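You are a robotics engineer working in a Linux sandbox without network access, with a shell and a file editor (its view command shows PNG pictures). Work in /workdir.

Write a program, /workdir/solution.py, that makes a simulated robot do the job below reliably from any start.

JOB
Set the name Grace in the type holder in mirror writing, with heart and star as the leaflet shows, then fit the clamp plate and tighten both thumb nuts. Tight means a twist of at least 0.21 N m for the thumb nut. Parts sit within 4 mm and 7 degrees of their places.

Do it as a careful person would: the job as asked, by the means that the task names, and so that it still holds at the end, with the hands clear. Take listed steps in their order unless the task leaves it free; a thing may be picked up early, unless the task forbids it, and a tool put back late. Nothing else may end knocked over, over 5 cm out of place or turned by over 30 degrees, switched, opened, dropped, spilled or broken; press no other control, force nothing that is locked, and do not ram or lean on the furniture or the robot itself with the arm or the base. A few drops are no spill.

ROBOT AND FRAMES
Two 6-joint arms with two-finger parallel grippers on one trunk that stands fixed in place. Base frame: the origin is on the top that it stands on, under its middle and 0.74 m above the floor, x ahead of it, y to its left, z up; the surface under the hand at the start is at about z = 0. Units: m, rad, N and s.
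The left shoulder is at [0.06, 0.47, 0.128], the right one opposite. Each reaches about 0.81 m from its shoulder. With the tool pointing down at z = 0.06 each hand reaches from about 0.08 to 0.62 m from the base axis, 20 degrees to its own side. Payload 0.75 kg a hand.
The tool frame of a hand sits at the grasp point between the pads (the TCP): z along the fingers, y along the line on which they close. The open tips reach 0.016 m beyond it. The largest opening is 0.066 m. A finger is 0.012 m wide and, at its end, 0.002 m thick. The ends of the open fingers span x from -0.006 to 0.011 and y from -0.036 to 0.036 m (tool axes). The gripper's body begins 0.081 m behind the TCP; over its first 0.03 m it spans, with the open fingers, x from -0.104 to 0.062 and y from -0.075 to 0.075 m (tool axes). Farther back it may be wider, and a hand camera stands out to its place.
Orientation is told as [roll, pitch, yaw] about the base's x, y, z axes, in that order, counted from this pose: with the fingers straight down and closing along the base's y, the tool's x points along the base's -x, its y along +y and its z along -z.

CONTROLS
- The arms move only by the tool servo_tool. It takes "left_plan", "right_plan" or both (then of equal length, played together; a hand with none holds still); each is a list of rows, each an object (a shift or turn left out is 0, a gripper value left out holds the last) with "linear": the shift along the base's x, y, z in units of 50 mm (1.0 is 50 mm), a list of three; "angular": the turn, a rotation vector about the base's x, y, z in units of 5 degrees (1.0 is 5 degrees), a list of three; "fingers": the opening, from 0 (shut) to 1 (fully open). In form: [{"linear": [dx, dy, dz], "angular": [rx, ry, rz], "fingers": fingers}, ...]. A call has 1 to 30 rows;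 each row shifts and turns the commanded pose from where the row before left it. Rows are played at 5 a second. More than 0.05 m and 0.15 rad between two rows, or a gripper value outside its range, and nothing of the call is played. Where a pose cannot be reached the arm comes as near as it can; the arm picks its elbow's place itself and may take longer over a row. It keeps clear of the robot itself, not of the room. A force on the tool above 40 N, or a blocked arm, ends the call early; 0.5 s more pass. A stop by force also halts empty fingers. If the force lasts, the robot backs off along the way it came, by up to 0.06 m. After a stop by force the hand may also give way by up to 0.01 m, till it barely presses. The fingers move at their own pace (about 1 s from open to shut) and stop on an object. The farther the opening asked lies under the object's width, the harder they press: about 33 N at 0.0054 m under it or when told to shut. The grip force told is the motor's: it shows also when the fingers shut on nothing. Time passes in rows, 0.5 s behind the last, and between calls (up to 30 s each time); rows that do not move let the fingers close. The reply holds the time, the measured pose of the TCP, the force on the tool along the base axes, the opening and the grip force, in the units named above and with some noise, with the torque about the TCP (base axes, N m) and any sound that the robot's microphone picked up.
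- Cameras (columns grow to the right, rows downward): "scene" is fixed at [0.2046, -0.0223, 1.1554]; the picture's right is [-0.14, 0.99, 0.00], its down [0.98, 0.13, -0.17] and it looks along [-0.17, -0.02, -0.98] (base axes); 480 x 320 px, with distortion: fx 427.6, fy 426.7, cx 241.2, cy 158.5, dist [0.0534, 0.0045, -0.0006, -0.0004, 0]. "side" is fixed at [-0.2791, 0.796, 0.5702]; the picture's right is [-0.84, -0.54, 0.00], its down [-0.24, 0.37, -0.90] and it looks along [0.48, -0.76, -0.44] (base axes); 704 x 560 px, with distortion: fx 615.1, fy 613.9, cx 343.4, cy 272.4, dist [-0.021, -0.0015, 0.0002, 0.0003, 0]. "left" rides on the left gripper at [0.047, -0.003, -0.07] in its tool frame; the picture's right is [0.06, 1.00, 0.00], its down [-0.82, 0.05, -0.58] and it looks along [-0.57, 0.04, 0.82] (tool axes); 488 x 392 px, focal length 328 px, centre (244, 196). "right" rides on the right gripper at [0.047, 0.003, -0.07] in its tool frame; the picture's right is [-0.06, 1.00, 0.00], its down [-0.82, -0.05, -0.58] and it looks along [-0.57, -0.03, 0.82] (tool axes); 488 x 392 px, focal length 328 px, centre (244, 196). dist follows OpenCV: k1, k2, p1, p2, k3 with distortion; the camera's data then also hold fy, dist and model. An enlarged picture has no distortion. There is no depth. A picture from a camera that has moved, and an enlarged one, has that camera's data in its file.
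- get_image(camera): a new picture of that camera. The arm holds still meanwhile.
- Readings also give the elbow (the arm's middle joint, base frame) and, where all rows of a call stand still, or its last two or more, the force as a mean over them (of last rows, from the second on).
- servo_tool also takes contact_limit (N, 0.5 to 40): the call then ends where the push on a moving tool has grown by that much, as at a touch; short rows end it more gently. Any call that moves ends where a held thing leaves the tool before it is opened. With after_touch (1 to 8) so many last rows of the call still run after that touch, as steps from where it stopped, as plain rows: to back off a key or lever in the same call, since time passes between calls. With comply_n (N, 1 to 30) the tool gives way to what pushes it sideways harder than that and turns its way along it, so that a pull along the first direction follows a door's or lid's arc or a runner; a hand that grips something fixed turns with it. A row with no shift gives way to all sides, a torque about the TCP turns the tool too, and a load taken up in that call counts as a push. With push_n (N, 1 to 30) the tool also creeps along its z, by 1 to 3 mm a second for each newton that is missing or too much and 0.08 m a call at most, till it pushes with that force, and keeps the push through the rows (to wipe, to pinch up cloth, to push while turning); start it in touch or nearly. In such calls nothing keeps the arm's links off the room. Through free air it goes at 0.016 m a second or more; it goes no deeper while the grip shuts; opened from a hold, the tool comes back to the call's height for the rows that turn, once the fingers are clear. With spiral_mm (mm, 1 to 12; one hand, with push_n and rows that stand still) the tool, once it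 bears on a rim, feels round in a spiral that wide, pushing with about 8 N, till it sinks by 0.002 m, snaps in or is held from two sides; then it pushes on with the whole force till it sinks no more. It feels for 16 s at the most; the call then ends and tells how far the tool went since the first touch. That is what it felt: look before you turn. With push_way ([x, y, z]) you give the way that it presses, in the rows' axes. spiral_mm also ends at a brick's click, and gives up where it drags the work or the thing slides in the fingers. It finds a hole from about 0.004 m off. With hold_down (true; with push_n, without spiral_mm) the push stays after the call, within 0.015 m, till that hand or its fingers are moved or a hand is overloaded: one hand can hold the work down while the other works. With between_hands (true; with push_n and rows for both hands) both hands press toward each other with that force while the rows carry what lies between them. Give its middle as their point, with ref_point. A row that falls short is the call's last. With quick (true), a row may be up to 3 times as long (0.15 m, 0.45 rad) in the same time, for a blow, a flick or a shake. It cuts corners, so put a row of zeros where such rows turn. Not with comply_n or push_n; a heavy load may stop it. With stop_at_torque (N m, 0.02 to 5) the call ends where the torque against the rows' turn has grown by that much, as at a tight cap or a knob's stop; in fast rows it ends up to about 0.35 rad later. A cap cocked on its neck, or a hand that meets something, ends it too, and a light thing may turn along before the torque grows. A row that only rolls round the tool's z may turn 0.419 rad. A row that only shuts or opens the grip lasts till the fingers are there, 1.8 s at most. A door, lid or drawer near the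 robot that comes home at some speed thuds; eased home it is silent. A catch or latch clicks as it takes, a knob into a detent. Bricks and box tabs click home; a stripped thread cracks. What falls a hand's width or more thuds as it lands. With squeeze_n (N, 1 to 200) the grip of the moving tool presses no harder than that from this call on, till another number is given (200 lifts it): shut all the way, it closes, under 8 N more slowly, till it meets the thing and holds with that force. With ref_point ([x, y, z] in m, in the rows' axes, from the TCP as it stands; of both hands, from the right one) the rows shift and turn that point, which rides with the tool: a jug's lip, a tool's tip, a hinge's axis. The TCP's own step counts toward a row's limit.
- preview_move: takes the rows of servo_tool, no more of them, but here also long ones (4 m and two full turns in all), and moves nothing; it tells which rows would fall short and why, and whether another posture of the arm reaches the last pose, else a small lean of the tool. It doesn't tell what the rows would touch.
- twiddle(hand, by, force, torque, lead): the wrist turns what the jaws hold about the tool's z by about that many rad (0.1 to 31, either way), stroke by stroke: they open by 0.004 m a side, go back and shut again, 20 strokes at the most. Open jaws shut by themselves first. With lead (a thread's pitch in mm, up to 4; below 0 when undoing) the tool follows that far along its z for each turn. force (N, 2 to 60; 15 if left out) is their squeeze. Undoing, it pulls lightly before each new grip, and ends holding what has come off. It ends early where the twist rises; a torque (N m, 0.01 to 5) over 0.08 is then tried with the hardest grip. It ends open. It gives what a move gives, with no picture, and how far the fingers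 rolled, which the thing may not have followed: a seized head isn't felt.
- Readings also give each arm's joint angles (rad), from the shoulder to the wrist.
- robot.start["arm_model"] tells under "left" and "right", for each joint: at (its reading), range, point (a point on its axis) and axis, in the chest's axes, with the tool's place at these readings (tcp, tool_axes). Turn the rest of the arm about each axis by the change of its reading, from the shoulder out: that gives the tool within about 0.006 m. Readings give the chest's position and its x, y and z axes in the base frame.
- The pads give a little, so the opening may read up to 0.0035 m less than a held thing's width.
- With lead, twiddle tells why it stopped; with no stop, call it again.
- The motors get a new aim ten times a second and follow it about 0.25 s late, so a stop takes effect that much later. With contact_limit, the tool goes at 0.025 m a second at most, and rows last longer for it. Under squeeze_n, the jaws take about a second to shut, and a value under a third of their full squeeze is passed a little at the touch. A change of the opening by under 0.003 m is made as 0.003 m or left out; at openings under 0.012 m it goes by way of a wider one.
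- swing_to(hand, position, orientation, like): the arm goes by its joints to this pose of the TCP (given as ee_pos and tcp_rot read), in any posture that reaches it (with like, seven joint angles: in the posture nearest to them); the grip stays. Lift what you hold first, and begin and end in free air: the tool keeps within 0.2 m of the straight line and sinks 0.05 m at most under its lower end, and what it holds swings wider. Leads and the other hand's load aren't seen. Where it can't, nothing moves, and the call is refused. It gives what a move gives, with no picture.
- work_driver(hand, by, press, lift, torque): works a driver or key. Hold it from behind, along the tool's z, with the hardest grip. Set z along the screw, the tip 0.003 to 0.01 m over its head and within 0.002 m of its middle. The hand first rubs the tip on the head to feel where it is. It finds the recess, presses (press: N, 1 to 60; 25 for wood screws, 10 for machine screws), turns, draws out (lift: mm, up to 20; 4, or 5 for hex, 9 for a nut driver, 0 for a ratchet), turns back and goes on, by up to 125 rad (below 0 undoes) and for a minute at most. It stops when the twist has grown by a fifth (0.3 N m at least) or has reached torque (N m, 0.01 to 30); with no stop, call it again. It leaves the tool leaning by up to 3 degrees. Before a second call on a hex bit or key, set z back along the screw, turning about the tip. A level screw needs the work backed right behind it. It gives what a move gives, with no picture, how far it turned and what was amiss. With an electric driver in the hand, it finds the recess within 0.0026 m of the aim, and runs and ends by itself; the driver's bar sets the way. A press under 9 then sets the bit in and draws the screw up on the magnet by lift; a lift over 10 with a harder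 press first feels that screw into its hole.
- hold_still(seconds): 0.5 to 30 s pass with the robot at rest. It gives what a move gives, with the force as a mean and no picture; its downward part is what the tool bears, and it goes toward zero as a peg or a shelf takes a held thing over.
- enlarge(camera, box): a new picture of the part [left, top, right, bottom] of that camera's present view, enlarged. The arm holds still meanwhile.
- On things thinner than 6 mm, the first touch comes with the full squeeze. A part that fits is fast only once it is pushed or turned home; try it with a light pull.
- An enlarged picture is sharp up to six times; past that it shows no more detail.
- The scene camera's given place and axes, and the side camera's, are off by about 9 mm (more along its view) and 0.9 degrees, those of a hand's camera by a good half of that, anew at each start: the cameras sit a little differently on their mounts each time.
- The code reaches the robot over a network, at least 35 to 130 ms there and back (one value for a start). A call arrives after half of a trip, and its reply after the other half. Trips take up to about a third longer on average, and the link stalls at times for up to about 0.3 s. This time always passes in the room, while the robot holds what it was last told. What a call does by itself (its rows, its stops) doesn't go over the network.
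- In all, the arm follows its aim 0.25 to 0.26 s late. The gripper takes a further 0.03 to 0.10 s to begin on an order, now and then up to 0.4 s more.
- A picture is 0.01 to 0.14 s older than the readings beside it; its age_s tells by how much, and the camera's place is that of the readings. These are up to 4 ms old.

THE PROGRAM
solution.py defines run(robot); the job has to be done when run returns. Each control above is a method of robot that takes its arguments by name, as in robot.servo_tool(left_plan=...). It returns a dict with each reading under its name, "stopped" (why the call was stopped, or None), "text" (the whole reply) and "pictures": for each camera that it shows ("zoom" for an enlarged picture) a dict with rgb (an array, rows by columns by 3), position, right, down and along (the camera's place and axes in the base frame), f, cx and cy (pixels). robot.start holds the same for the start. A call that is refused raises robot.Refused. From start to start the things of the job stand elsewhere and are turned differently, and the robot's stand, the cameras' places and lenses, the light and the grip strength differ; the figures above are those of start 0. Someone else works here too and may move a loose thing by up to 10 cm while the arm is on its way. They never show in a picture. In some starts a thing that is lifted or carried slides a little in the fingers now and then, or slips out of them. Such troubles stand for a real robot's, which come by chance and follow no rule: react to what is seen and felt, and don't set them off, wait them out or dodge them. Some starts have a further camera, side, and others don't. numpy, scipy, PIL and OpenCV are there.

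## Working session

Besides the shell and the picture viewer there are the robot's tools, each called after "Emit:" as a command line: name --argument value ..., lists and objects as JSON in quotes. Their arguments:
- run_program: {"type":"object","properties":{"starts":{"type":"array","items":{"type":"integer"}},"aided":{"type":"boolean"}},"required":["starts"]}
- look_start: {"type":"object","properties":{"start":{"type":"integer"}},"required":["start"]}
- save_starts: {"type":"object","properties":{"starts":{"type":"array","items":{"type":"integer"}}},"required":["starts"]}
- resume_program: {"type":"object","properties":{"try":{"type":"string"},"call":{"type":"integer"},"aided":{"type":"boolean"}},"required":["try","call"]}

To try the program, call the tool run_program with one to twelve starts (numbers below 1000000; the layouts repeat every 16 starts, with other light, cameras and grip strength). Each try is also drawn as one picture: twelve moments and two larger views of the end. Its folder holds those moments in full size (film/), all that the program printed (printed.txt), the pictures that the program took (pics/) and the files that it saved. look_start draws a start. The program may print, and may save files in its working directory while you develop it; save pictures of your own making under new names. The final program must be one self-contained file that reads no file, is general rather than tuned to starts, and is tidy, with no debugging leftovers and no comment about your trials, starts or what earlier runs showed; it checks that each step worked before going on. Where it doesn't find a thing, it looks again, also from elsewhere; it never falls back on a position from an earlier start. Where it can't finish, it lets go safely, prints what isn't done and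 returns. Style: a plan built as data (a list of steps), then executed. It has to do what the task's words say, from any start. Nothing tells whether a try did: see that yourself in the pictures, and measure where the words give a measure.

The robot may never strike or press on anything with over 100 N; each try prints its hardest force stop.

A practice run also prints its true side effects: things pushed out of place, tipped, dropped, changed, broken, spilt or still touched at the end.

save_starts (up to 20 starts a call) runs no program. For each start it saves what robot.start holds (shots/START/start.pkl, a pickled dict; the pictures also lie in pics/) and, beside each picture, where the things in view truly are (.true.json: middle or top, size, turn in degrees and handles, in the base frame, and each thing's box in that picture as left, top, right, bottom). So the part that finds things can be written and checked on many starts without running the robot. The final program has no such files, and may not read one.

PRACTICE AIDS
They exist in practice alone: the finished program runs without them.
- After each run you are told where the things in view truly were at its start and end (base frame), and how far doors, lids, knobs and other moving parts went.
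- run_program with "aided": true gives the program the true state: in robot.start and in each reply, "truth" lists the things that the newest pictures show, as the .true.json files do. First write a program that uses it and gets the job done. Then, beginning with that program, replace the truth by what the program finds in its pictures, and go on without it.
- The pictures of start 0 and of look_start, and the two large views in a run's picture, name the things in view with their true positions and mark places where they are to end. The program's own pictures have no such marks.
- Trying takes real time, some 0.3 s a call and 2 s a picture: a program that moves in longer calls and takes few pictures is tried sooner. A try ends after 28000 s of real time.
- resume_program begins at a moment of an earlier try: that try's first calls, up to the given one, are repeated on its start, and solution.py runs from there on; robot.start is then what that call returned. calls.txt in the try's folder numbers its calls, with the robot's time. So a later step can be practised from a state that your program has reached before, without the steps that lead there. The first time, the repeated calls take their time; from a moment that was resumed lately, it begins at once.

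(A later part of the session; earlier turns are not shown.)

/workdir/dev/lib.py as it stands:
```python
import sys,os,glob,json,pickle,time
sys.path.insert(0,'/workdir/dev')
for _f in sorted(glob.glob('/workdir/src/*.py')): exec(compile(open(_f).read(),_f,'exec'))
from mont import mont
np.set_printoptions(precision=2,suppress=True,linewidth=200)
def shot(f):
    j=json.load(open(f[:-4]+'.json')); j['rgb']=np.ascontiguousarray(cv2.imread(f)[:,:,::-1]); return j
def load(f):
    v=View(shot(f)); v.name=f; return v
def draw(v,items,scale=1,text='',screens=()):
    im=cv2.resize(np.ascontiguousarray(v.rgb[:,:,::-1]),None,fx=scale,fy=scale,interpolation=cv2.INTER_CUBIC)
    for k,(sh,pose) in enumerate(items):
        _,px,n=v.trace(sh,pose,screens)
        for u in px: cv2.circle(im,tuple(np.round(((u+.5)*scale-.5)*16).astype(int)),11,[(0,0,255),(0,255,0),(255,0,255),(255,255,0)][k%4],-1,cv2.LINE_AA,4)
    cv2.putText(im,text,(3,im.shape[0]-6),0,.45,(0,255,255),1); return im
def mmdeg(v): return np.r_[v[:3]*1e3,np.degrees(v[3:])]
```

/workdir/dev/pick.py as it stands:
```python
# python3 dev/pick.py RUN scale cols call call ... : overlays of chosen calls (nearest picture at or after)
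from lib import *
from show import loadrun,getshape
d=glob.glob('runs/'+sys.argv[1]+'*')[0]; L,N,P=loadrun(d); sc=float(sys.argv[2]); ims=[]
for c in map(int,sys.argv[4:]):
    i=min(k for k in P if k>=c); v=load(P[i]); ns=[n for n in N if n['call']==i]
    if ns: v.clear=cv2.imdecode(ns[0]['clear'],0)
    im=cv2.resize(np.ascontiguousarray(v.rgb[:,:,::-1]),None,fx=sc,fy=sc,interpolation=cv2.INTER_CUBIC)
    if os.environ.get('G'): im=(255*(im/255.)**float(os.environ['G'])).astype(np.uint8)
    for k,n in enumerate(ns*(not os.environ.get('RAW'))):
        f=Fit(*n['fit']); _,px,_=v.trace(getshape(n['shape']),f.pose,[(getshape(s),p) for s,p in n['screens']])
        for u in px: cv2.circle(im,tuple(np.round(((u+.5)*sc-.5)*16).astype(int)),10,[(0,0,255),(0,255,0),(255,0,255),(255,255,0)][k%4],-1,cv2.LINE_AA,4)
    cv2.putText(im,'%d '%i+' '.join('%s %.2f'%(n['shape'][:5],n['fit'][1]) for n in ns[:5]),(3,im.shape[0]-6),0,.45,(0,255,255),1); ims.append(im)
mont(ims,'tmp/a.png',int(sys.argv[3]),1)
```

```bash
cd /workdir; stat -c '%y %n' runs/026*/solution.py runs/026*/trace.txt runs/027*/solution.py runs/027*/trace.txt; awk '$1>=400' runs/026_start48/trace.txt | cut -c1-200
```

```text
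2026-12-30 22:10:50.931564750 +0000 runs/026_start48/solution.py
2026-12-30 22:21:37.859873229 +0000 runs/026_start48/trace.txt
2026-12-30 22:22:20.934215558 +0000 runs/027_start57/solution.py
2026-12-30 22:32:04.080049837 +0000 runs/027_start57/trace.txt
400 t459   pick right heart True [ -0.8   0.  -28.4  -0.6   0.2 180. ] 0.0201
404 t464   go r holder [55.2  0.  20. ] miss [ 0.4 -0.5  1.5  0.   0.4  0.1] F [-1.5, -3.2, -3.1] he0.70 he0.72 HO0.84 R0.82 G0.00
406 t465   go r holder [54.7  0.   6. ] miss [-0.6  0.3  0.7  0.2  0.5  0.1] F [0.8, 3.5, -1.0] he0.60 he0.61 HO0.85 R0.80 G0.74
408 t467   go r holder [52.2  0.   2. ] miss [ 0.7  0.3 -0.4 -0.1 -0.4 -0. ] F [-0.8, -1.9, -2.0] he0.64 he0.65 HO0.88 R0.81 G0.84
410 t468   go r holder [52.2  0.   2. ] miss [ 0.6  0.3  0.5 -0.1 -0.3 -0.1] F [1.0, -1.0, -0.5] he0.62 he0.61 HO0.86 R0.79 G0.86
412 t470   go r holder [52.2  0.  -5. ] miss [ 3.3 -0.   1.9 -0.3 -3.6  0.1] F [0.1, -1.4, -1.0] he0.59 he0.70 HO0.92 R0.80 G0.80
414 t472   go r holder [52.2  0.  -9. ] miss [ 1.5  0.4  2.5 -0.1  1.3  0. ] F [-0.1, -6.7, 6.0] he0.76 he0.80 HO0.86 R0.78 G0.80
416 t473   go r holder [49.7  1.5 -8. ] miss [ 4.4 -1.   1.1 -0.1 -0.8  0.2] F [-0.9, -11.4, 3.8] he0.74 he0.75 HO0.91 R0.81 G0.81
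420 t476   check heart [ 1.6  0.9 -0.4  0.7 -0.5 -0.2] he0.74
420 t476 STEP fit the clamp plate
429 t492   go r plate [-2.   0.  26.8] miss [ 0.2  0.9  2.1  0.  -0.2 -0.2] F [-0.8, 2.3, -0.6] PL0.94
431 t494   go r plate [-2.   0.  17.3] miss [ 0.  -0.5  1.2  0.1 -0.1 -0.2] F [0.5, -1.0, -0.3] PL0.94
433 t495   go r plate [-2.   0.  17.3] miss [-0.4  0.4  1.   0.3  0.   0.2] F [0.6, -1.2, -0.7] PL0.92
436 t498   pick right plate True [ -2.4  -0.  -18.3  -0.1  -0.4 179.8] 0.0435
440 t506   go r holder [ 0.  0. 22.] miss [-0.9 -0.   2.2  0.4 -0.4  0.1] F [0.2, -1.2, -4.2] PL0.72 PL0.80 st0.64 E0.72 C0.70 A0.72 R0.64
442 t508   go r holder [ 0.  0. 22.] miss [-2.2  1.2 -0.1  0.2  0.2 -0. ] F [0.7, 3.3, -2.4] PL0.80 st0.61 E0.72 C0.69 A0.73 R0.68
444 t509   go r holder [ 0.  0. 18.] miss [-1.2 -0.   0.9  0.   0.1  0.1] F [-0.1, 1.2, -2.9] PL0.74 PL0.73 st0.62 E0.73 C0.71 A0.73 R0.68
446 t511   go r holder [ 0.  0. 18.] miss [-0.6  0.3 -0.3  0.1  0.2  0.1] F [0.1, 1.9, -2.9] PL0.77 PL0.79 st0.60 E0.81 C0.66 A0.74 R0.69
448 t512   go r holder [ 0.   0.  12.5] miss [-0.2 -0.2 -0.1 -0.5 -0.6  0.1] F [-0.7, -1.6, -3.1] PL0.86 st0.52 E0.71 C0.70 A0.71 R0.68
450 t514   go r holder [0.  1.5 7. ] miss [-0.2 -0.6 -1.  -0.4 -0.   0. ] F [-0.9, -0.5, -4.3] PL0.78 PL0.78 st0.60 E0.81 C0.78 A0.77 R0.82
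452 t516   go r holder [0. 1. 1.] miss [-0.6 -0.  -0.5 -0.  -0.5 -0. ] F [-0.5, 1.6, -0.4] PL0.67 PL0.66 st0.74 E0.92 C0.85 A0.91 R0.84
456 t519   check plate [ 0.1  0.7  0.1  0.  -0.1 -0. ] PL0.92
456 t519 STEP screw on the far nut
461 t527   go r far nut [ 0.3  0.4 37.8] miss [ 0.6  1.1  1.4 -0.1 -0.   0.2] F [-0.8, 0.5, -0.4] NU0.97
463 t529   go r far nut [ 0.3  0.4 19.8] miss [0.6 0.3 0.3 0.2 0.2 0.2] F [-0.3, 0.3, -1.2] NU0.90
466 t531   pick right far nut True [ -1.   -0.1 -20.   -0.2   0.  -60.5] 0.0264
470 t540   go r holder [-97.5   0.   24. ] miss [ 1.5  0.4 -2.2  0.  -0.3 -0.4] F [-0.1, 1.0, -0.7] NU0.80 NU0.80 PL0.83 st0.19 E0.00
472 t541 ## screw on the far nut: plate is not where it was
479 t550   go r holder [-97.5   0.   24. ] miss [ 1.2  0.4 -1.9  0.2 -0.   0.2] F [-0.8, -2.6, -1.4] NU0.81 PL0.89 st0.73 E0.00
481 t552   go r holder [-97.5   0.   18. ] miss [-0.5  0.1  0.7  0.   0.1 -0.2] F [0.2, 1.0, -0.5] NU0.77 NU0.77 PL0.85 st0.00 E0.00
483 t554   go r holder [-97.5   0.   12.5] miss [-1.1  0.   2.9 -0.7 -0.9 -0.3] F [-0.3, -2.0, -1.0] NU0.61 NU0.64 PL0.90 st0.00 E0.00
485 t555   go r holder [-97.5   0.   18. ] miss [ 0.1 -0.4 -1.7 -0.5 -1.1 -0.3] F [0.8, -1.9, -0.4] NU0.64 NU0.64 PL0.88 st0.73 E0.00
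487 t556   go r holder [-97.5   0.   18. ] miss [-0.6  0.4 -1.  -0.1 -0.8 -0.3] F [0.4, 3.0, 0.3] NU0.64 NU0.64 PL0.90 st0.00 E0.00
489 t558   go r holder [-97.5   0.   12.5] miss [-0.7  0.1  2.8  0.1 -0.1 -0.3] F [0.4, 1.3, 6.9] NU0.66 NU0.64 PL0.92 st0.95 E0.00
491 t559 ## screw on the far nut: plate is not where it was
498 t569 ## screw on the far nut: plate is not where it was
505 t578   go r holder [-97.5   0.   24. ] miss [-8.5  0.9  0.3 -0.  -0.2  0.1] F [0.8, -0.5, -0.4] NU0.80 PL0.86 st0.00 E0.00 PL0.84 st0.00 E0.00
507 t580   go r holder [-97.5   0.   24. ] miss [ 0.3 -0.3 -1.6  0.1 -0.  -0. ] F [0.5, 2.0, 0.1] NU0.76 NU0.76 PL0.88 st0.68 E0.00 PL0.87 st0.75 E0.00
509 t582 ## screw on the far nut: plate is not where it was
516 t592   go r holder [-97.5   0.   24. ] miss [ 0.2  0.2 -0.9  0.3  0.1 -0. ] F [0.6, -1.1, -0.7] NU0.82 PL0.91 st0.00 E0.00 PL0.95 st0.00 E0.00
518 t593 ## screw on the far nut: plate is not where it was
518 t593 STEP clear the hands
526 t607   put_down right
527 t609 ## Not done: screw on the far nut; screw on the near nut; tighten the far nut; tighten the near nut
```

```bash
cd /workdir && awk '$1>=300 && $1<=450' runs/027_start57/trace.txt | cut -c1-200
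```

```text
300 t331   go l G [ 1.  -0.  28.3] miss [ 0.2 -0.8 -0.2 -0.   0.  -0.3] F [0.2, -1.1, -0.5] G0.70
303 t334   pick left G True [ -1.3  -0.  -28.    0.1  -0.2   0.1] 0.0201
312 t349   put_down left
317 t355   go r G [-1.  -0.  44.8] miss [ 0.4 -0.2 -1.1  0.1  0.2 -0. ] F [0.6, 0.3, -0.9] G0.86
319 t357   go r G [-1.  -0.  28.3] miss [ 1.2 -0.7  0.2 -0.  -0.  -0. ] F [0.4, -0.5, -1.0] G0.90
321 t358   go r G [-1.  -0.  28.3] miss [ 1.2 -0.7 -0.7 -0.1 -0.2 -0.1] F [-0.4, 0.0, 0.0] G0.88
324 t361   pick right G True [  0.3   0.  -27.6  -0.2   0.  179.9] 0.0201
328 t367   go r holder [38.5  0.  20. ] miss [ 0.8  0.7  1.6 -0.   0.   0.2] F [-0.4, -1.0, -1.8] G0.90 HO0.87 A0.94 R0.00
330 t369   go r holder [38.  0.  6.] miss [ 1.1  0.1  0.7 -0.1  0.   0.2] F [2.6, 1.5, -1.2] G0.87 HO0.85 A0.82 R0.96
332 t370   go r holder [35.5  0.   2. ] miss [1.2 0.2 0.6 0.1 0.2 0.1] F [-0.9, -0.2, -1.7] G0.90 HO0.79 A0.83 R0.96
334 t371   go r holder [35.5  0.   2. ] miss [ 1.7 -0.9 -0.  -0.2  0.4 -0.1] F [-0.7, -1.3, -0.9] G0.85 HO0.73 A0.79 R0.93
336 t373   go r holder [35.5  0.   2. ] miss [ 1.3 -0.3 -0.5  0.  -0.1 -0.2] F [-1.1, -1.7, -1.8] G0.85 HO0.81 A0.81 R0.95
338 t374   go r holder [35.5  0.  -5. ] miss [ 0.4 -0.4 -0.6 -0.  -0.2  0. ] F [0.0, -0.7, -1.8] G0.82 HO0.75 A0.77 R0.92
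340 t376   go r holder [35.5  0.  -9. ] miss [-0.3  0.3  1.9  0.1 -0.5  0.3] F [-1.4, -1.7, -0.7] G0.74 G0.78 HO0.72 A0.80 R0.95
342 t378   go r holder [31.   1.5 -8. ] miss [ 3.9 -1.1  0.9  0.1 -0.6  0.7] F [-3.6, -5.7, -0.6] G0.79 G0.81 HO0.73 A0.81 R0.94
346 t381   check G [ 2.1  0.8  0.4  1.1 -0.5 -0.7] G0.76
346 t381 STEP set the type heart
346 t381   pick right heart False [  0.   0.   0.   0. 180.   0.] 0.0319
352 t390   go l heart [ 1.  -0.  44.8] miss [-2.4 -1.  -4.3  0.1  0.3  0. ] F [-0.6, 3.6, -0.9] he0.78
354 t392   go l heart [ 1.  -0.  44.8] miss [ 0.4 -0.4 -0.8  0.2  0.   0.1] F [-0.3, 0.0, -1.2] he0.80
356 t393   go l heart [ 1.  -0.  28.3] miss [ 0.9 -0.8 -0.4 -0.1 -0.1  0.1] F [1.0, -0.2, 0.3] he0.71
359 t396   pick left heart True [ -2.   -0.1 -27.9  -0.    0.1  -0.1] 0.0201
368 t412   put_down left
373 t418   go r heart [-1.  -0.  44.8] miss [-0.7 -0.9  1.8  0.2  0.3  0.2] F [-1.0, -1.2, -0.4] he0.80
375 t420   go r heart [-1.  -0.  28.3] miss [-0.2 -0.6 -0.2  0.1  0.   0.3] F [-1.2, -0.9, -1.3] he0.84
378 t423   pick right heart True [ -1.2  -0.1 -28.   -0.1   0.1 180. ] 0.0201
382 t429   go r holder [55.2  0.  20. ] miss [ 0.8  0.4  1.5 -0.   0.3 -0.1] F [2.3, 1.7, -1.1] he0.78 he0.80 HO0.91 R0.93 G0.00
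384 t430   go r holder [54.7  0.   6. ] miss [ 1.2  0.5 -0.2 -0.   0.5  0.1] F [0.9, 1.6, -0.8] he0.75 he0.71 HO0.87 R0.88 G0.90
386 t432   go r holder [52.2  0.   2. ] miss [ 2.1 -0.9 -0.8 -0.3 -0.3 -0.1] F [0.8, 0.1, -0.8] he0.68 he0.69 HO0.74 R0.82 G0.91
388 t433   go r holder [52.2  0.   2. ] miss [ 1.   0.5 -0.1 -0.  -0.4  0.5] F [1.6, 0.0, -0.3] he0.72 he0.72 HO0.84 R0.86 G0.98
390 t435   go r holder [52.2  0.   2. ] miss [ 1.1  0.5  1.1  0.1 -0.3  0.4] F [0.9, -0.4, -1.1] he0.70 he0.74 HO0.84 R0.88 G0.99
392 t436   go r holder [52.2  0.   2. ] miss [ 1.2  0.5  0.   0.3 -0.2 -0.4] F [0.7, -2.1, -0.4] he0.66 he0.69 HO0.73 R0.83 G0.96
394 t437   go r holder [52.2  0.   2. ] miss [ 3.1 -0.4  0.7 -0.9 -2.7 -0.1] F [2.0, -1.2, -0.6] he0.65 he0.75 HO0.83 R0.85 G0.94
396 t439   go r holder [52.2  0.   2. ] miss [ 2.9 -0.1 -0.4 -0.4 -0.5  0.2] F [-1.0, -3.8, 0.2] he0.66 he0.67 HO0.80 R0.83 G0.95
398 t440   go r holder [52.2  0.   2. ] miss [ 3.1  0.3 -0.2 -0.2 -0.6 -0.2] F [-1.4, -4.7, 1.1] he0.67 he0.68 HO0.78 R0.86 G0.97
398 t440 ## set the type heart: the right hand does not come to rest over holder
405 t448   go r holder [55.2  0.  20. ] miss [ 0.8  0.6  0.7 -0.  -0.2  0.4] F [0.2, -0.1, -1.1] he0.71 he0.70 HO0.91 R0.97 G0.00
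407 t450   go r holder [54.7  0.   6. ] miss [ 0.9 -0.4  0.1 -0.1 -0.3 -0.1] F [0.0, 0.1, -0.9] he0.72 he0.74 HO0.87 R0.86 G0.96
409 t451   go r holder [52.2  0.   2. ] miss [ 2.9  0.8  0.1  0.1 -0.4 -0.1] F [1.7, -0.4, 3.8] he0.63 he0.63 HO0.78 R0.86 G0.98
411 t452   go r holder [52.2  0.   2. ] miss [ 2.8  0.8  0.1  0.1 -0.3 -0.1] F [1.6, -3.0, 3.7] he0.64 he0.64 HO0.80 R0.87 G0.97
413 t454   go r holder [52.2  0.   2. ] miss [ 2.9  0.9  0.1  0.2 -0.3 -0.1] F [-2.2, -7.2, 1.1] he0.63 he0.64 HO0.83 R0.88 G0.97
415 t455   go r holder [52.2  0.   2. ] miss [ 2.9  0.9  0.1  0.3 -0.5 -0. ] F [-1.0, -7.5, 2.1] he0.61 he0.63 HO0.77 R0.92 G0.97
417 t456   go r holder [52.2  0.   2. ] miss [ 2.8  1.  -0.   0.3 -0.8  0.1] F [-1.9, -9.0, 4.3] he0.63 he0.67 HO0.80 R0.92 G0.96
419 t458   go r holder [52.2  0.   2. ] miss [ 1.3  1.3 -1.1  0.5  0.8  0.4] F [1.0, -9.1, 7.0] he0.63 he0.70 HO0.77 R0.87 G0.95
421 t460   go r holder [52.2  0.  -5. ] miss [1.5 1.4 5.8 0.8 0.4 0.4] F [-1.5, -11.4, 17.1] he0.69 he0.73 HO0.77 R0.92 G0.97
423 t461   go r holder [52.2  0.   2. ] miss [ 1.6  1.2 -1.1  0.4 -0.1  0.2] F [-0.4, -7.7, 1.0] he0.76 he0.78 HO0.83 R0.87 G0.97
425 t462   go r holder [52.2  0.   2. ] miss [ 1.7 -0.3 -0.7 -0.2 -0.1 -0.4] F [0.0, -9.9, -2.0] he0.72 he0.71 HO0.80 R0.87 G0.93
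427 t464   go r holder [52.2  0.   2. ] miss [ 1.8 -0.2 -0.7 -0.3 -0.2 -0.4] F [1.0, -9.0, -1.3] he0.69 he0.68 HO0.84 R0.90 G0.94
429 t465   go r holder [52.2  0.   2. ] miss [ 2.1  0.1 -0.5 -0.3 -0.2 -0.3] F [-0.2, -10.8, 0.2] he0.68 he0.67 HO0.77 R0.84 G0.95
431 t467   go r holder [52.2  0.   2. ] miss [ 2.   0.3 -0.6 -0.2 -0.2  0. ] F [-0.8, -12.1, 0.6] he0.66 he0.71 HO0.76 R0.86 G0.98
433 t468   go r holder [52.2  0.   2. ] miss [ 2.   0.4 -0.5 -0.1 -0.3  0. ] F [-1.3, -12.4, 1.5] he0.67 he0.71 HO0.75 R0.86 G0.98
435 t469   go r holder [52.2  0.   2. ] miss [ 1.9  0.4 -0.6  0.1 -0.3  0.1] F [-0.3, -14.0, -0.2] he0.69 he0.73 HO0.89 R0.88 G0.98
435 t469 ## set the type heart: the right hand does not come to rest over holder
442 t477   go r holder [55.2  0.  20. ] miss [ 0.7 -0.9 -1.2 -0.3 -0.4 -0.2] F [0.4, 0.3, -0.9] he0.70 he0.70 HO0.86 R0.93 G0.80
444 t479   go r holder [54.7  0.   6. ] miss [-1.9  2.2  9.7  0.2  0.4 -0.3] F [-0.7, -1.2, 16.8] he0.69 he0.71 HO0.90 R0.94 G0.00
445 t480   ! servo_tool stopped in row 4 (right hand): the force on the tool passed its limit at 46 N (the readings are from after the stop); the commanded pose is now the measured one []
445 t480 ## set the type heart: the right arm was stopped: stopped in row 4 (right hand): the force on the tool passed its limit at 46 N (the readings are from after the stop); the commanded pose is n
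```

```bash
cd /workdir && python3 dev/pick.py 027 1.3 3 344 386 394 398 411 435 && cp tmp/a.png tmp/b.png && python3 dev/pick.py 026 1.3 3 470 471 472 483 490 517; grep -n "check\|holder \[.* -8\. \]" runs/027_start57/trace.txt runs/026_start48/trace.txt runs/024_start2/trace.txt | cut -c1-170
```

```text
runs/027_start57/trace.txt:17:60 t64   go r holder [-55.3   1.5  -8. ] miss [ 3.7 -1.2  2.6 -0.1 -0.3 -0. ] F [-2.9, -5.4, 2.3] st0.81 HO0.76
runs/027_start57/trace.txt:18:64 t67   check star [ 0.9  0.7  1.2  0.7 -0.3 -0.3] st0.76
runs/027_start57/trace.txt:39:121 t130   go r holder [-37.6   1.5  -8. ] miss [ 2.9 -0.9  1.   0.  -0.5  0.3] F [-3.4, -3.5, 0.3] E0.81 HO0.80 st0.97
runs/027_start57/trace.txt:40:125 t132   check E [ 1.3  0.7  0.6  0.7 -0.4 -0.3] E0.79
runs/027_start57/trace.txt:60:178 t192   go r holder [-21.9   1.5  -8. ] miss [ 4.  -1.1  1.8 -0.2 -0.4 -0.1] F [-2.7, -5.4, 1.9] C0.79 C0.74 HO0.79 st0.84 E0.87
runs/027_start57/trace.txt:61:182 t195   check C [ 1.6  0.6  1.   0.7 -0.5 -0.2] C0.77
runs/027_start57/trace.txt:79:231 t252   go r holder [-4.4  1.5 -8. ] miss [ 3.5 -1.5  1.5 -0.2 -0.2  0.1] F [-2.7, -3.6, 8.6] A0.79 A0.81 HO0.74 E0.83 C0.91
runs/027_start57/trace.txt:80:235 t256   check A [ 1.9  0.8  0.4  1.1 -0.5 -0.5] A0.74
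runs/027_start57/trace.txt:99:286 t316   go r holder [13.5  1.5 -8. ] miss [ 3.8 -1.   0.9  0.  -0.8  0.1] F [-3.1, -6.2, -1.8] R0.72 R0.76 HO0.81 C0.85 A0.95
runs/027_start57/trace.txt:100:290 t319   check R [ 2.   0.8  0.4  0.8 -0.5 -0.3] R0.76
runs/027_start57/trace.txt:119:342 t378   go r holder [31.   1.5 -8. ] miss [ 3.9 -1.1  0.9  0.1 -0.6  0.7] F [-3.6, -5.7, -0.6] G0.79 G0.81 HO0.73 A0.81 R0.94
runs/027_start57/trace.txt:120:346 t381   check G [ 2.1  0.8  0.4  1.1 -0.5 -0.7] G0.76
runs/026_start48/trace.txt:19:72 t79   go r holder [-55.3   1.5  -8. ] miss [ 2.5 -0.8  1.2 -0.1 -1.6  0.4] F [-1.4, -6.7, 1.9] st0.71 st0.71 HO0.76
runs/026_start48/trace.txt:20:76 t82   check star [-0.8  0.8 -0.3  0.6 -0.4  0. ] st0.78
runs/026_start48/trace.txt:39:152 t174   go r holder [-37.6   1.5  -8. ] miss [ 2.  -1.1 -0.6 -0.2 -0.7  0.1] F [-0.3, -6.1, -1.8] E0.66 E0.65 HO0.81 st0.87
runs/026_start48/trace.txt:40:156 t177   check E [ 0.2  0.9 -0.1  0.9 -0.  -0. ] E0.71
runs/026_start48/trace.txt:56:201 t230   go r holder [-21.9   1.5  -8. ] miss [ 2.7 -1.2  0.4 -0.2 -0.2 -0.1] F [-0.6, -4.2, -1.5] C0.64 C0.63 HO0.85 st0.74 E0.87
runs/026_start48/trace.txt:57:205 t233   check C [ 0.8  0.9 -0.2  1.  -0.3  0.1] C0.71
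runs/026_start48/trace.txt:74:252 t287   go r holder [-4.4  1.5 -8. ] miss [ 4.1 -1.3  1.7 -0.  -0.2  0.6] F [-1.7, -8.6, -0.9] A0.66 A0.71 HO0.89 E0.83 C0.79
runs/026_start48/trace.txt:75:256 t290   check A [ 1.2  0.8  0.4  1.1 -0.3  0.2] A0.69
runs/026_start48/trace.txt:93:306 t350   go r holder [13.5  1.5 -8. ] miss [ 2.9 -1.1 -0.2 -0.2 -0.1 -0. ] F [-2.2, -7.3, -1.3] R0.68 R0.67 HO0.90 C0.82 A0.87
runs/026_start48/trace.txt:94:310 t353   check R [ 1.2  0.9 -0.4  0.7 -0.3  0.1] R0.69
runs/026_start48/trace.txt:112:360 t411   go r holder [31.   1.5 -8. ] miss [ 3.  -1.1 -0.  -0.1 -0.4 -0.1] F [-1.3, -7.8, 0.4] G0.72 G0.69 HO0.88 A0.82 R0.87
runs/026_start48/trace.txt:113:364 t414   check G [ 1.6  0.7 -0.7  0.9 -0.2  0.4] G0.71
runs/026_start48/trace.txt:132:416 t473   go r holder [49.7  1.5 -8. ] miss [ 4.4 -1.   1.1 -0.1 -0.8  0.2] F [-0.9, -11.4, 3.8] he0.74 he0.75 HO0.91 R0.81 G0.81
runs/026_start48/trace.txt:133:420 t476   check heart [ 1.6  0.9 -0.4  0.7 -0.5 -0.2] he0.74
runs/026_start48/trace.txt:146:456 t519   check plate [ 0.1  0.7  0.1  0.  -0.1 -0. ] PL0.92
runs/024_start2/trace.txt:20:72 t83   go r holder [-55.3   1.5  -8. ] miss [ 3.3 -1.1  2.9 -0.2 -1.3 -0.3] F [-3.6 -5.2  9.3] st0.78 st0.76 HO0.81
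runs/024_start2/trace.txt:21:76 t86   check star [-0.4  0.8  0.9  0.6  0.4 -0.4] st0.70
runs/024_start2/trace.txt:41:129 t143   go r holder [-37.6   1.5  -8. ] miss [ 2.  -1.5  1.  -0.2 -0.4  0.1] F [-1.4 -1.7 -1.4] E0.70 E0.69 HO0.87 st0.99
runs/024_start2/trace.txt:42:133 t146   check E [ 0.2  0.7  0.4  1.2 -0.2 -0.4] E0.68
runs/024_start2/trace.txt:60:182 t201   go r holder [-21.9   1.5  -8. ] miss [ 3.6 -1.2  1.9 -0.1 -0.6  0.2] F [-4.7 -9.4 -1.7] C0.79 C0.80 HO0.75 st0.91 E0.90
runs/024_start2/trace.txt:61:186 t204   check C [ 1.3  0.7  0.8  0.9 -1.8 -0.4] C0.75
runs/024_start2/trace.txt:79:235 t258   go r holder [-4.4  1.5 -8. ] miss [ 3.5 -1.2  1.6 -0.1 -1.5 -0.1] F [-3.7 -7.8  7.9] A0.73 A0.74 HO0.79 E0.89 C0.90
runs/024_start2/trace.txt:80:239 t261   check A [ 1.6  0.7  0.9  0.9 -2.  -0.3] A0.78
runs/024_start2/trace.txt:101:294 t320   go r holder [13.5  1.5 -8. ] miss [ 1.5 -1.4  1.2  0.   3.   0.2] F [-4.4 -8.7 -0.6] R0.71 R0.80 HO0.82 C0.86 A0.96
runs/024_start2/trace.txt:102:298 t323   check R [ 0.6  0.7  0.1  1.3  0.6 -0.4] R0.70
runs/024_start2/trace.txt:124:355 t382   go r holder [31.   1.5 -8. ] miss [ 3.1 -1.5  1.3  0.  -0.3  0.1] F [-3.8 -7.3 -0.5] G0.74 G0.77 HO0.88 A0.90 R0.98
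runs/024_start2/trace.txt:125:359 t385   check G [ 1.5  0.4  0.3  0.9 -1.3 -0.7] G0.78
runs/024_start2/trace.txt:146:414 t444   go r holder [49.7  1.5 -8. ] miss [ 3.9 -1.2  2.  -0.1 -0.9 -0.2] F [-6.2 -9.7  1. ] he0.72 he0.71 HO0.85 R0.93 G0.96
runs/024_start2/trace.txt:147:418 t447   check heart [ 1.5  0.7  0.8  1.1 -0.8 -0.6] he0.79
runs/024_start2/trace.txt:163:460 t488   check plate [ 0.3  0.1  1.8 -0.2 -0.3 -0. ] PL0.92
```

View /workdir/tmp/b.png

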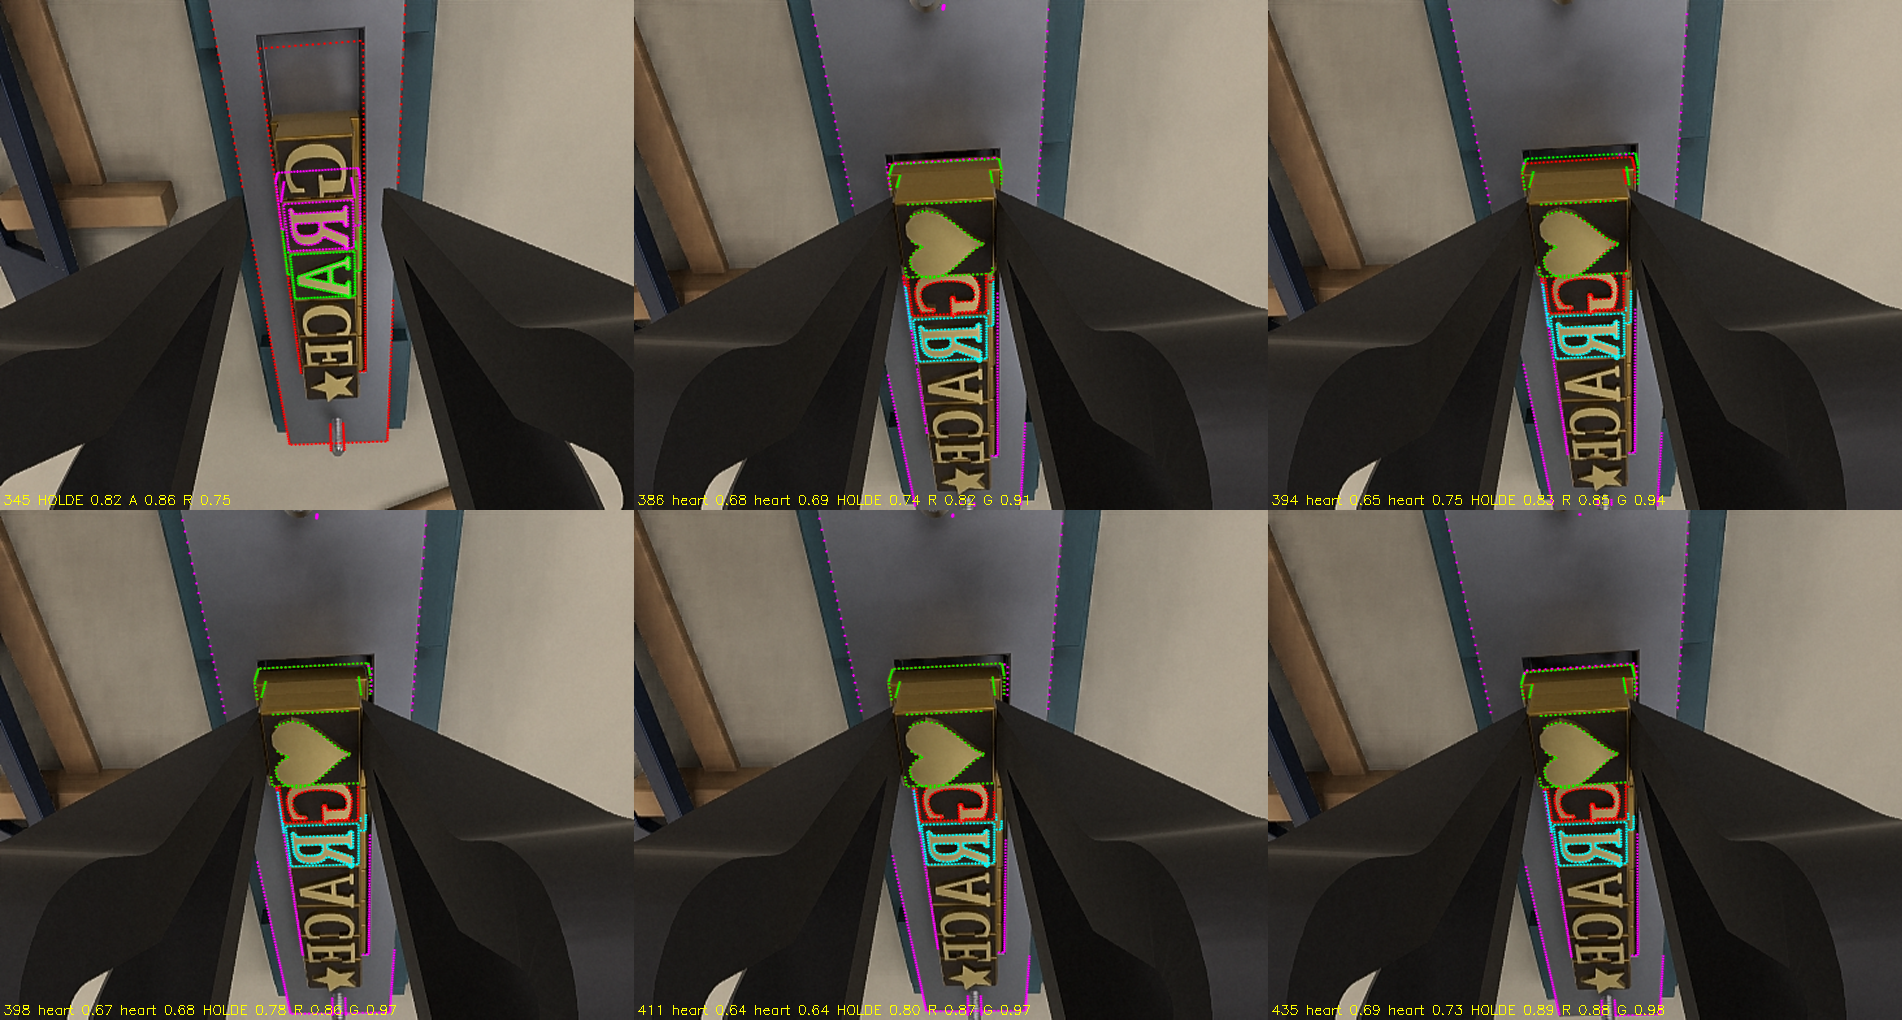

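View /workdir/tmp/a.png

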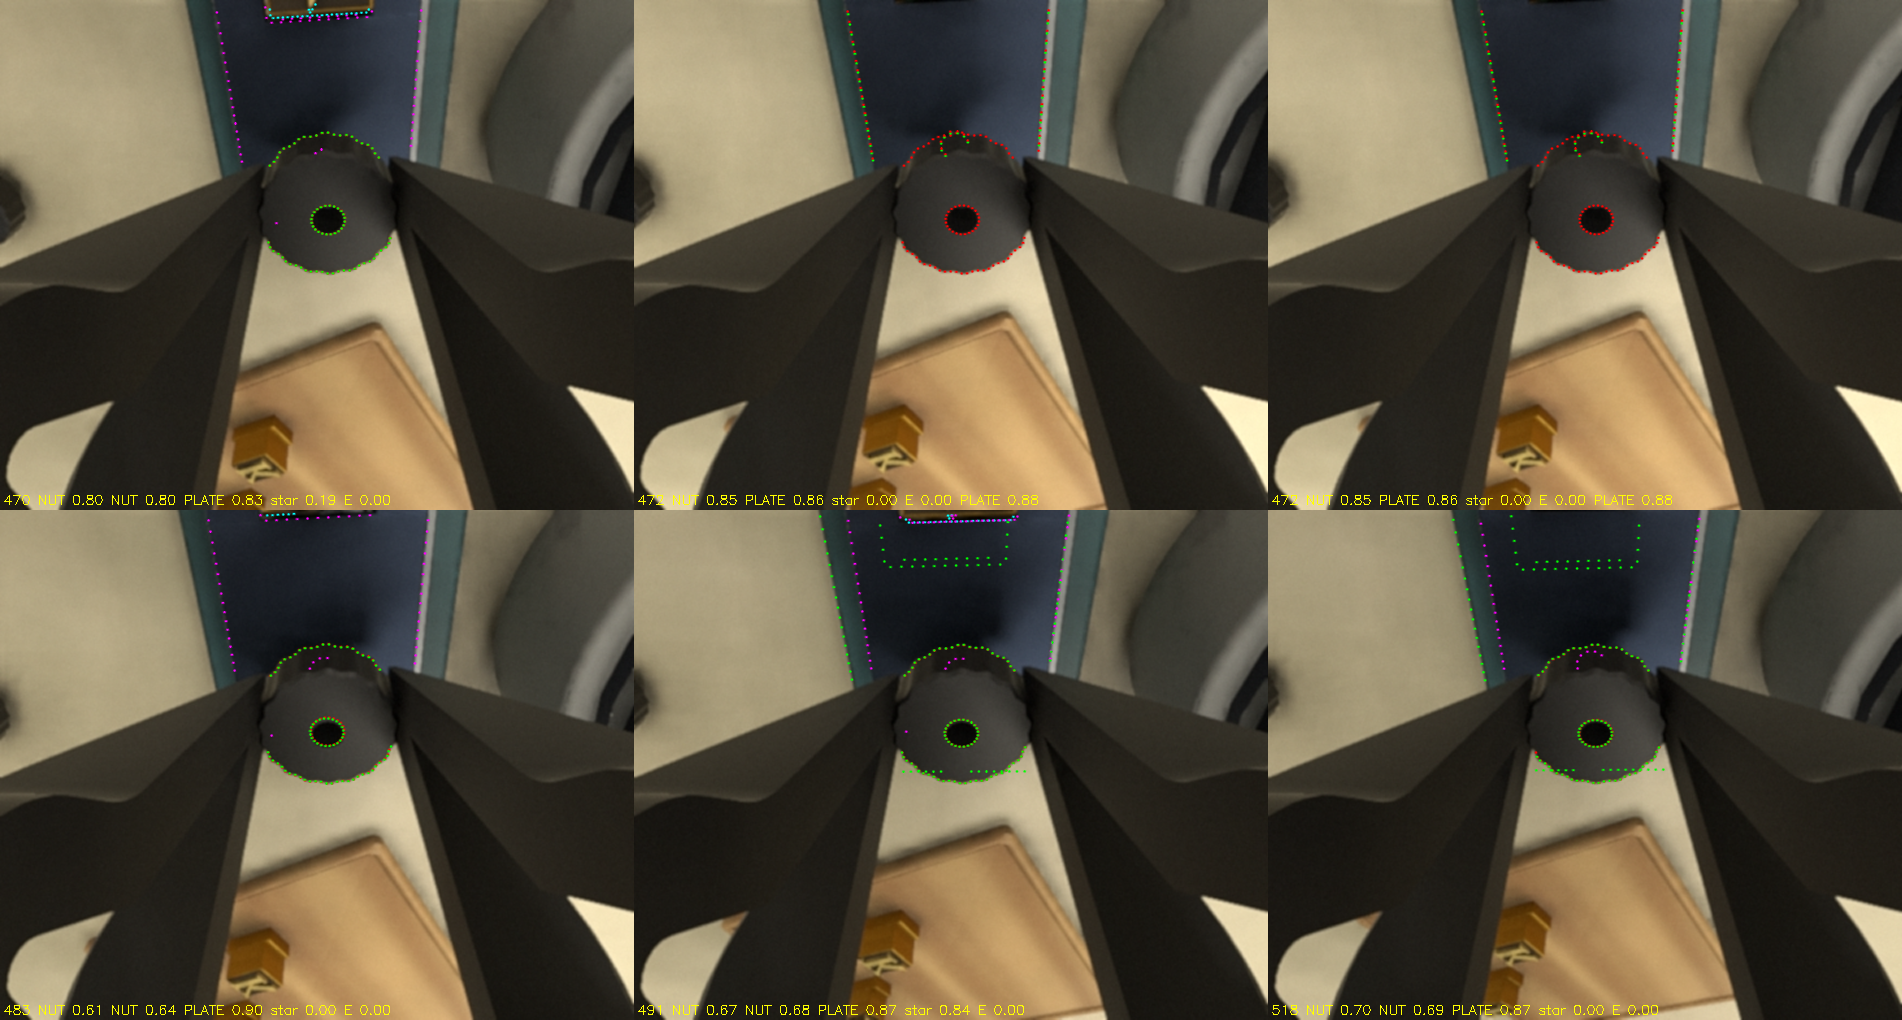

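```bash
cd /workdir && awk '$1>=76 && $1<=135' runs/026_start48/trace.txt | cut -c1-200; awk '$1<=64' runs/027_start57/trace.txt | cut -c1-200;  python3 dev/pick.py 026 1.0 3 96 98 
```

```text
76 t82   check star [-0.8  0.8 -0.3  0.6 -0.4  0. ] st0.78
76 t82 STEP set the type E
76 t82   pick right E False [  0.   0.   0.   0. 180.   0.] 0.0321
82 t94   go l E [ 1.  -0.  44.8] miss [-0.9  0.5 -2.1  0.2  0.3 -0.2] F [-1.1, -0.9, -0.9] E0.87
84 t95   go l E [ 1.  -0.  28.3] miss [-0.9  1.  -0.9  0.2  0.2 -0. ] F [-1.1, -1.3, -1.2] E0.87
87 t98   pick left E True [ -0.1  -0.  -27.4  -0.3  -0.1   0.2] 0.0201
95 t111   put_down left
98 t115 ## set the type E: E is not where it was
122 t133   take_in ['A', 'B', 'C', 'E', 'G', 'K', 'R', 'far nut', 'heart', 'holder', 'near nut', 'plate', 'spot', 'star'] room 0.056 he0.98 K0.94 G0.94 C0.93 R0.90 B0.82 E0.78 A0.77 he0.54 he0.52 st0.
129 t155   go r E [-1.  -0.  44.8] miss [ 0.4  0.  -2.2  0.1 -0.1 -0.3] F [0.6, -0.5, -0.8] E0.85
131 t157   go r E [-1.  -0.  28.3] miss [-1.   0.3 -1.   0.   0.1 -0.2] F [-0.6, 0.5, -0.4] E0.82
134 t159   pick right E True [ -2.    0.  -27.3   0.   -0.3 180. ] 0.0201
0 t0 STEP find the hand cameras' places
4 t12 STEP set the type star
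22 t12   take_in ['A', 'B', 'C', 'E', 'G', 'K', 'R', 'far nut', 'heart', 'holder', 'near nut', 'plate', 'spot', 'star'] room 0.065 he0.95 K0.95 st0.94 B0.93 A0.93 G0.93 C0.92 E0.90 R0.89 he0.68 st0.59
31 t40   go r star [-1.   0.  44.8] miss [-1.1 -0.8  4.4 -0.  -0.2  0.3] F [0.5, 1.7, 0.8] st0.98
33 t41   go r star [-1.   0.  44.8] miss [ 1.4 -1.  -3.  -0.1 -0.2 -0.2] F [0.7, 0.7, -1.0] st0.89
35 t42   go r star [-1.   0.  28.3] miss [ 1.  -0.5  2.1  0.2  0.  -0.1] F [-0.4, -0.8, -0.3] st0.88
37 t44   go r star [-1.   0.  28.3] miss [ 0.9 -0.8  1.5 -0.  -0.1 -0.1] F [0.0, -2.9, -1.1] st0.85
39 t45   go r star [-1.   0.  28.3] miss [ 0.5 -0.2  1.   0.1  0.  -0.1] F [-0.9, -3.9, -1.5] st0.86
42 t48   pick right star True [  -0.5    0.   -29.3    0.9    0.5 -179.9] 0.0201
46 t53   go r holder [-47.8   0.   20. ] miss [2.5 0.2 2.9 0.4 0.1 0.1] F [-0.7, -1.3, -0.9] st0.84 HO0.94
48 t54   go r holder [-47.8   0.   20. ] miss [ 2.2 -0.7  0.6 -0.1  0.  -0.1] F [-0.5, -0.4, -1.4] st0.85 HO0.84
50 t56   go r holder [-48.3   0.    6. ] miss [-0.8 -0.2 -0.  -0.2  1.1 -0.1] F [-0.9, 0.5, 0.0] st0.73 st0.85 HO0.78
52 t58   go r holder [-50.8   0.    2. ] miss [ 1.3 -0.8 -1.4 -0.2 -0.2  0. ] F [-0.4, -0.9, -1.1] st0.82 HO0.75
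54 t59   go r holder [-50.8   0.    2. ] miss [ 1.1 -0.3 -0.9 -0.2 -0.2  0.1] F [0.5, 0.6, -2.2] st0.79 st0.83 HO0.79
56 t61   go r holder [-50.8   0.   -5. ] miss [ 1.2  0.1  1.   0.1 -1.5  0. ] F [1.4, 1.3, -1.0] st0.74 st0.79 HO0.77
58 t62   go r holder [-50.8   0.   -9. ] miss [-0.6  0.2  3.7  0.4  0.6  0.2] F [0.7, 0.6, 6.9] st0.82 HO0.76
60 t64   go r holder [-55.3   1.5  -8. ] miss [ 3.7 -1.2  2.6 -0.1 -0.3 -0. ] F [-2.9, -5.4, 2.3] st0.81 HO0.76
64 t67   check star [ 0.9  0.7  1.2  0.7 -0.3 -0.3] st0.76
64 t67 STEP set the type E
64 t67   pick right E False [  0.   0.   0.   0. 180.   0.] 0.0319
```

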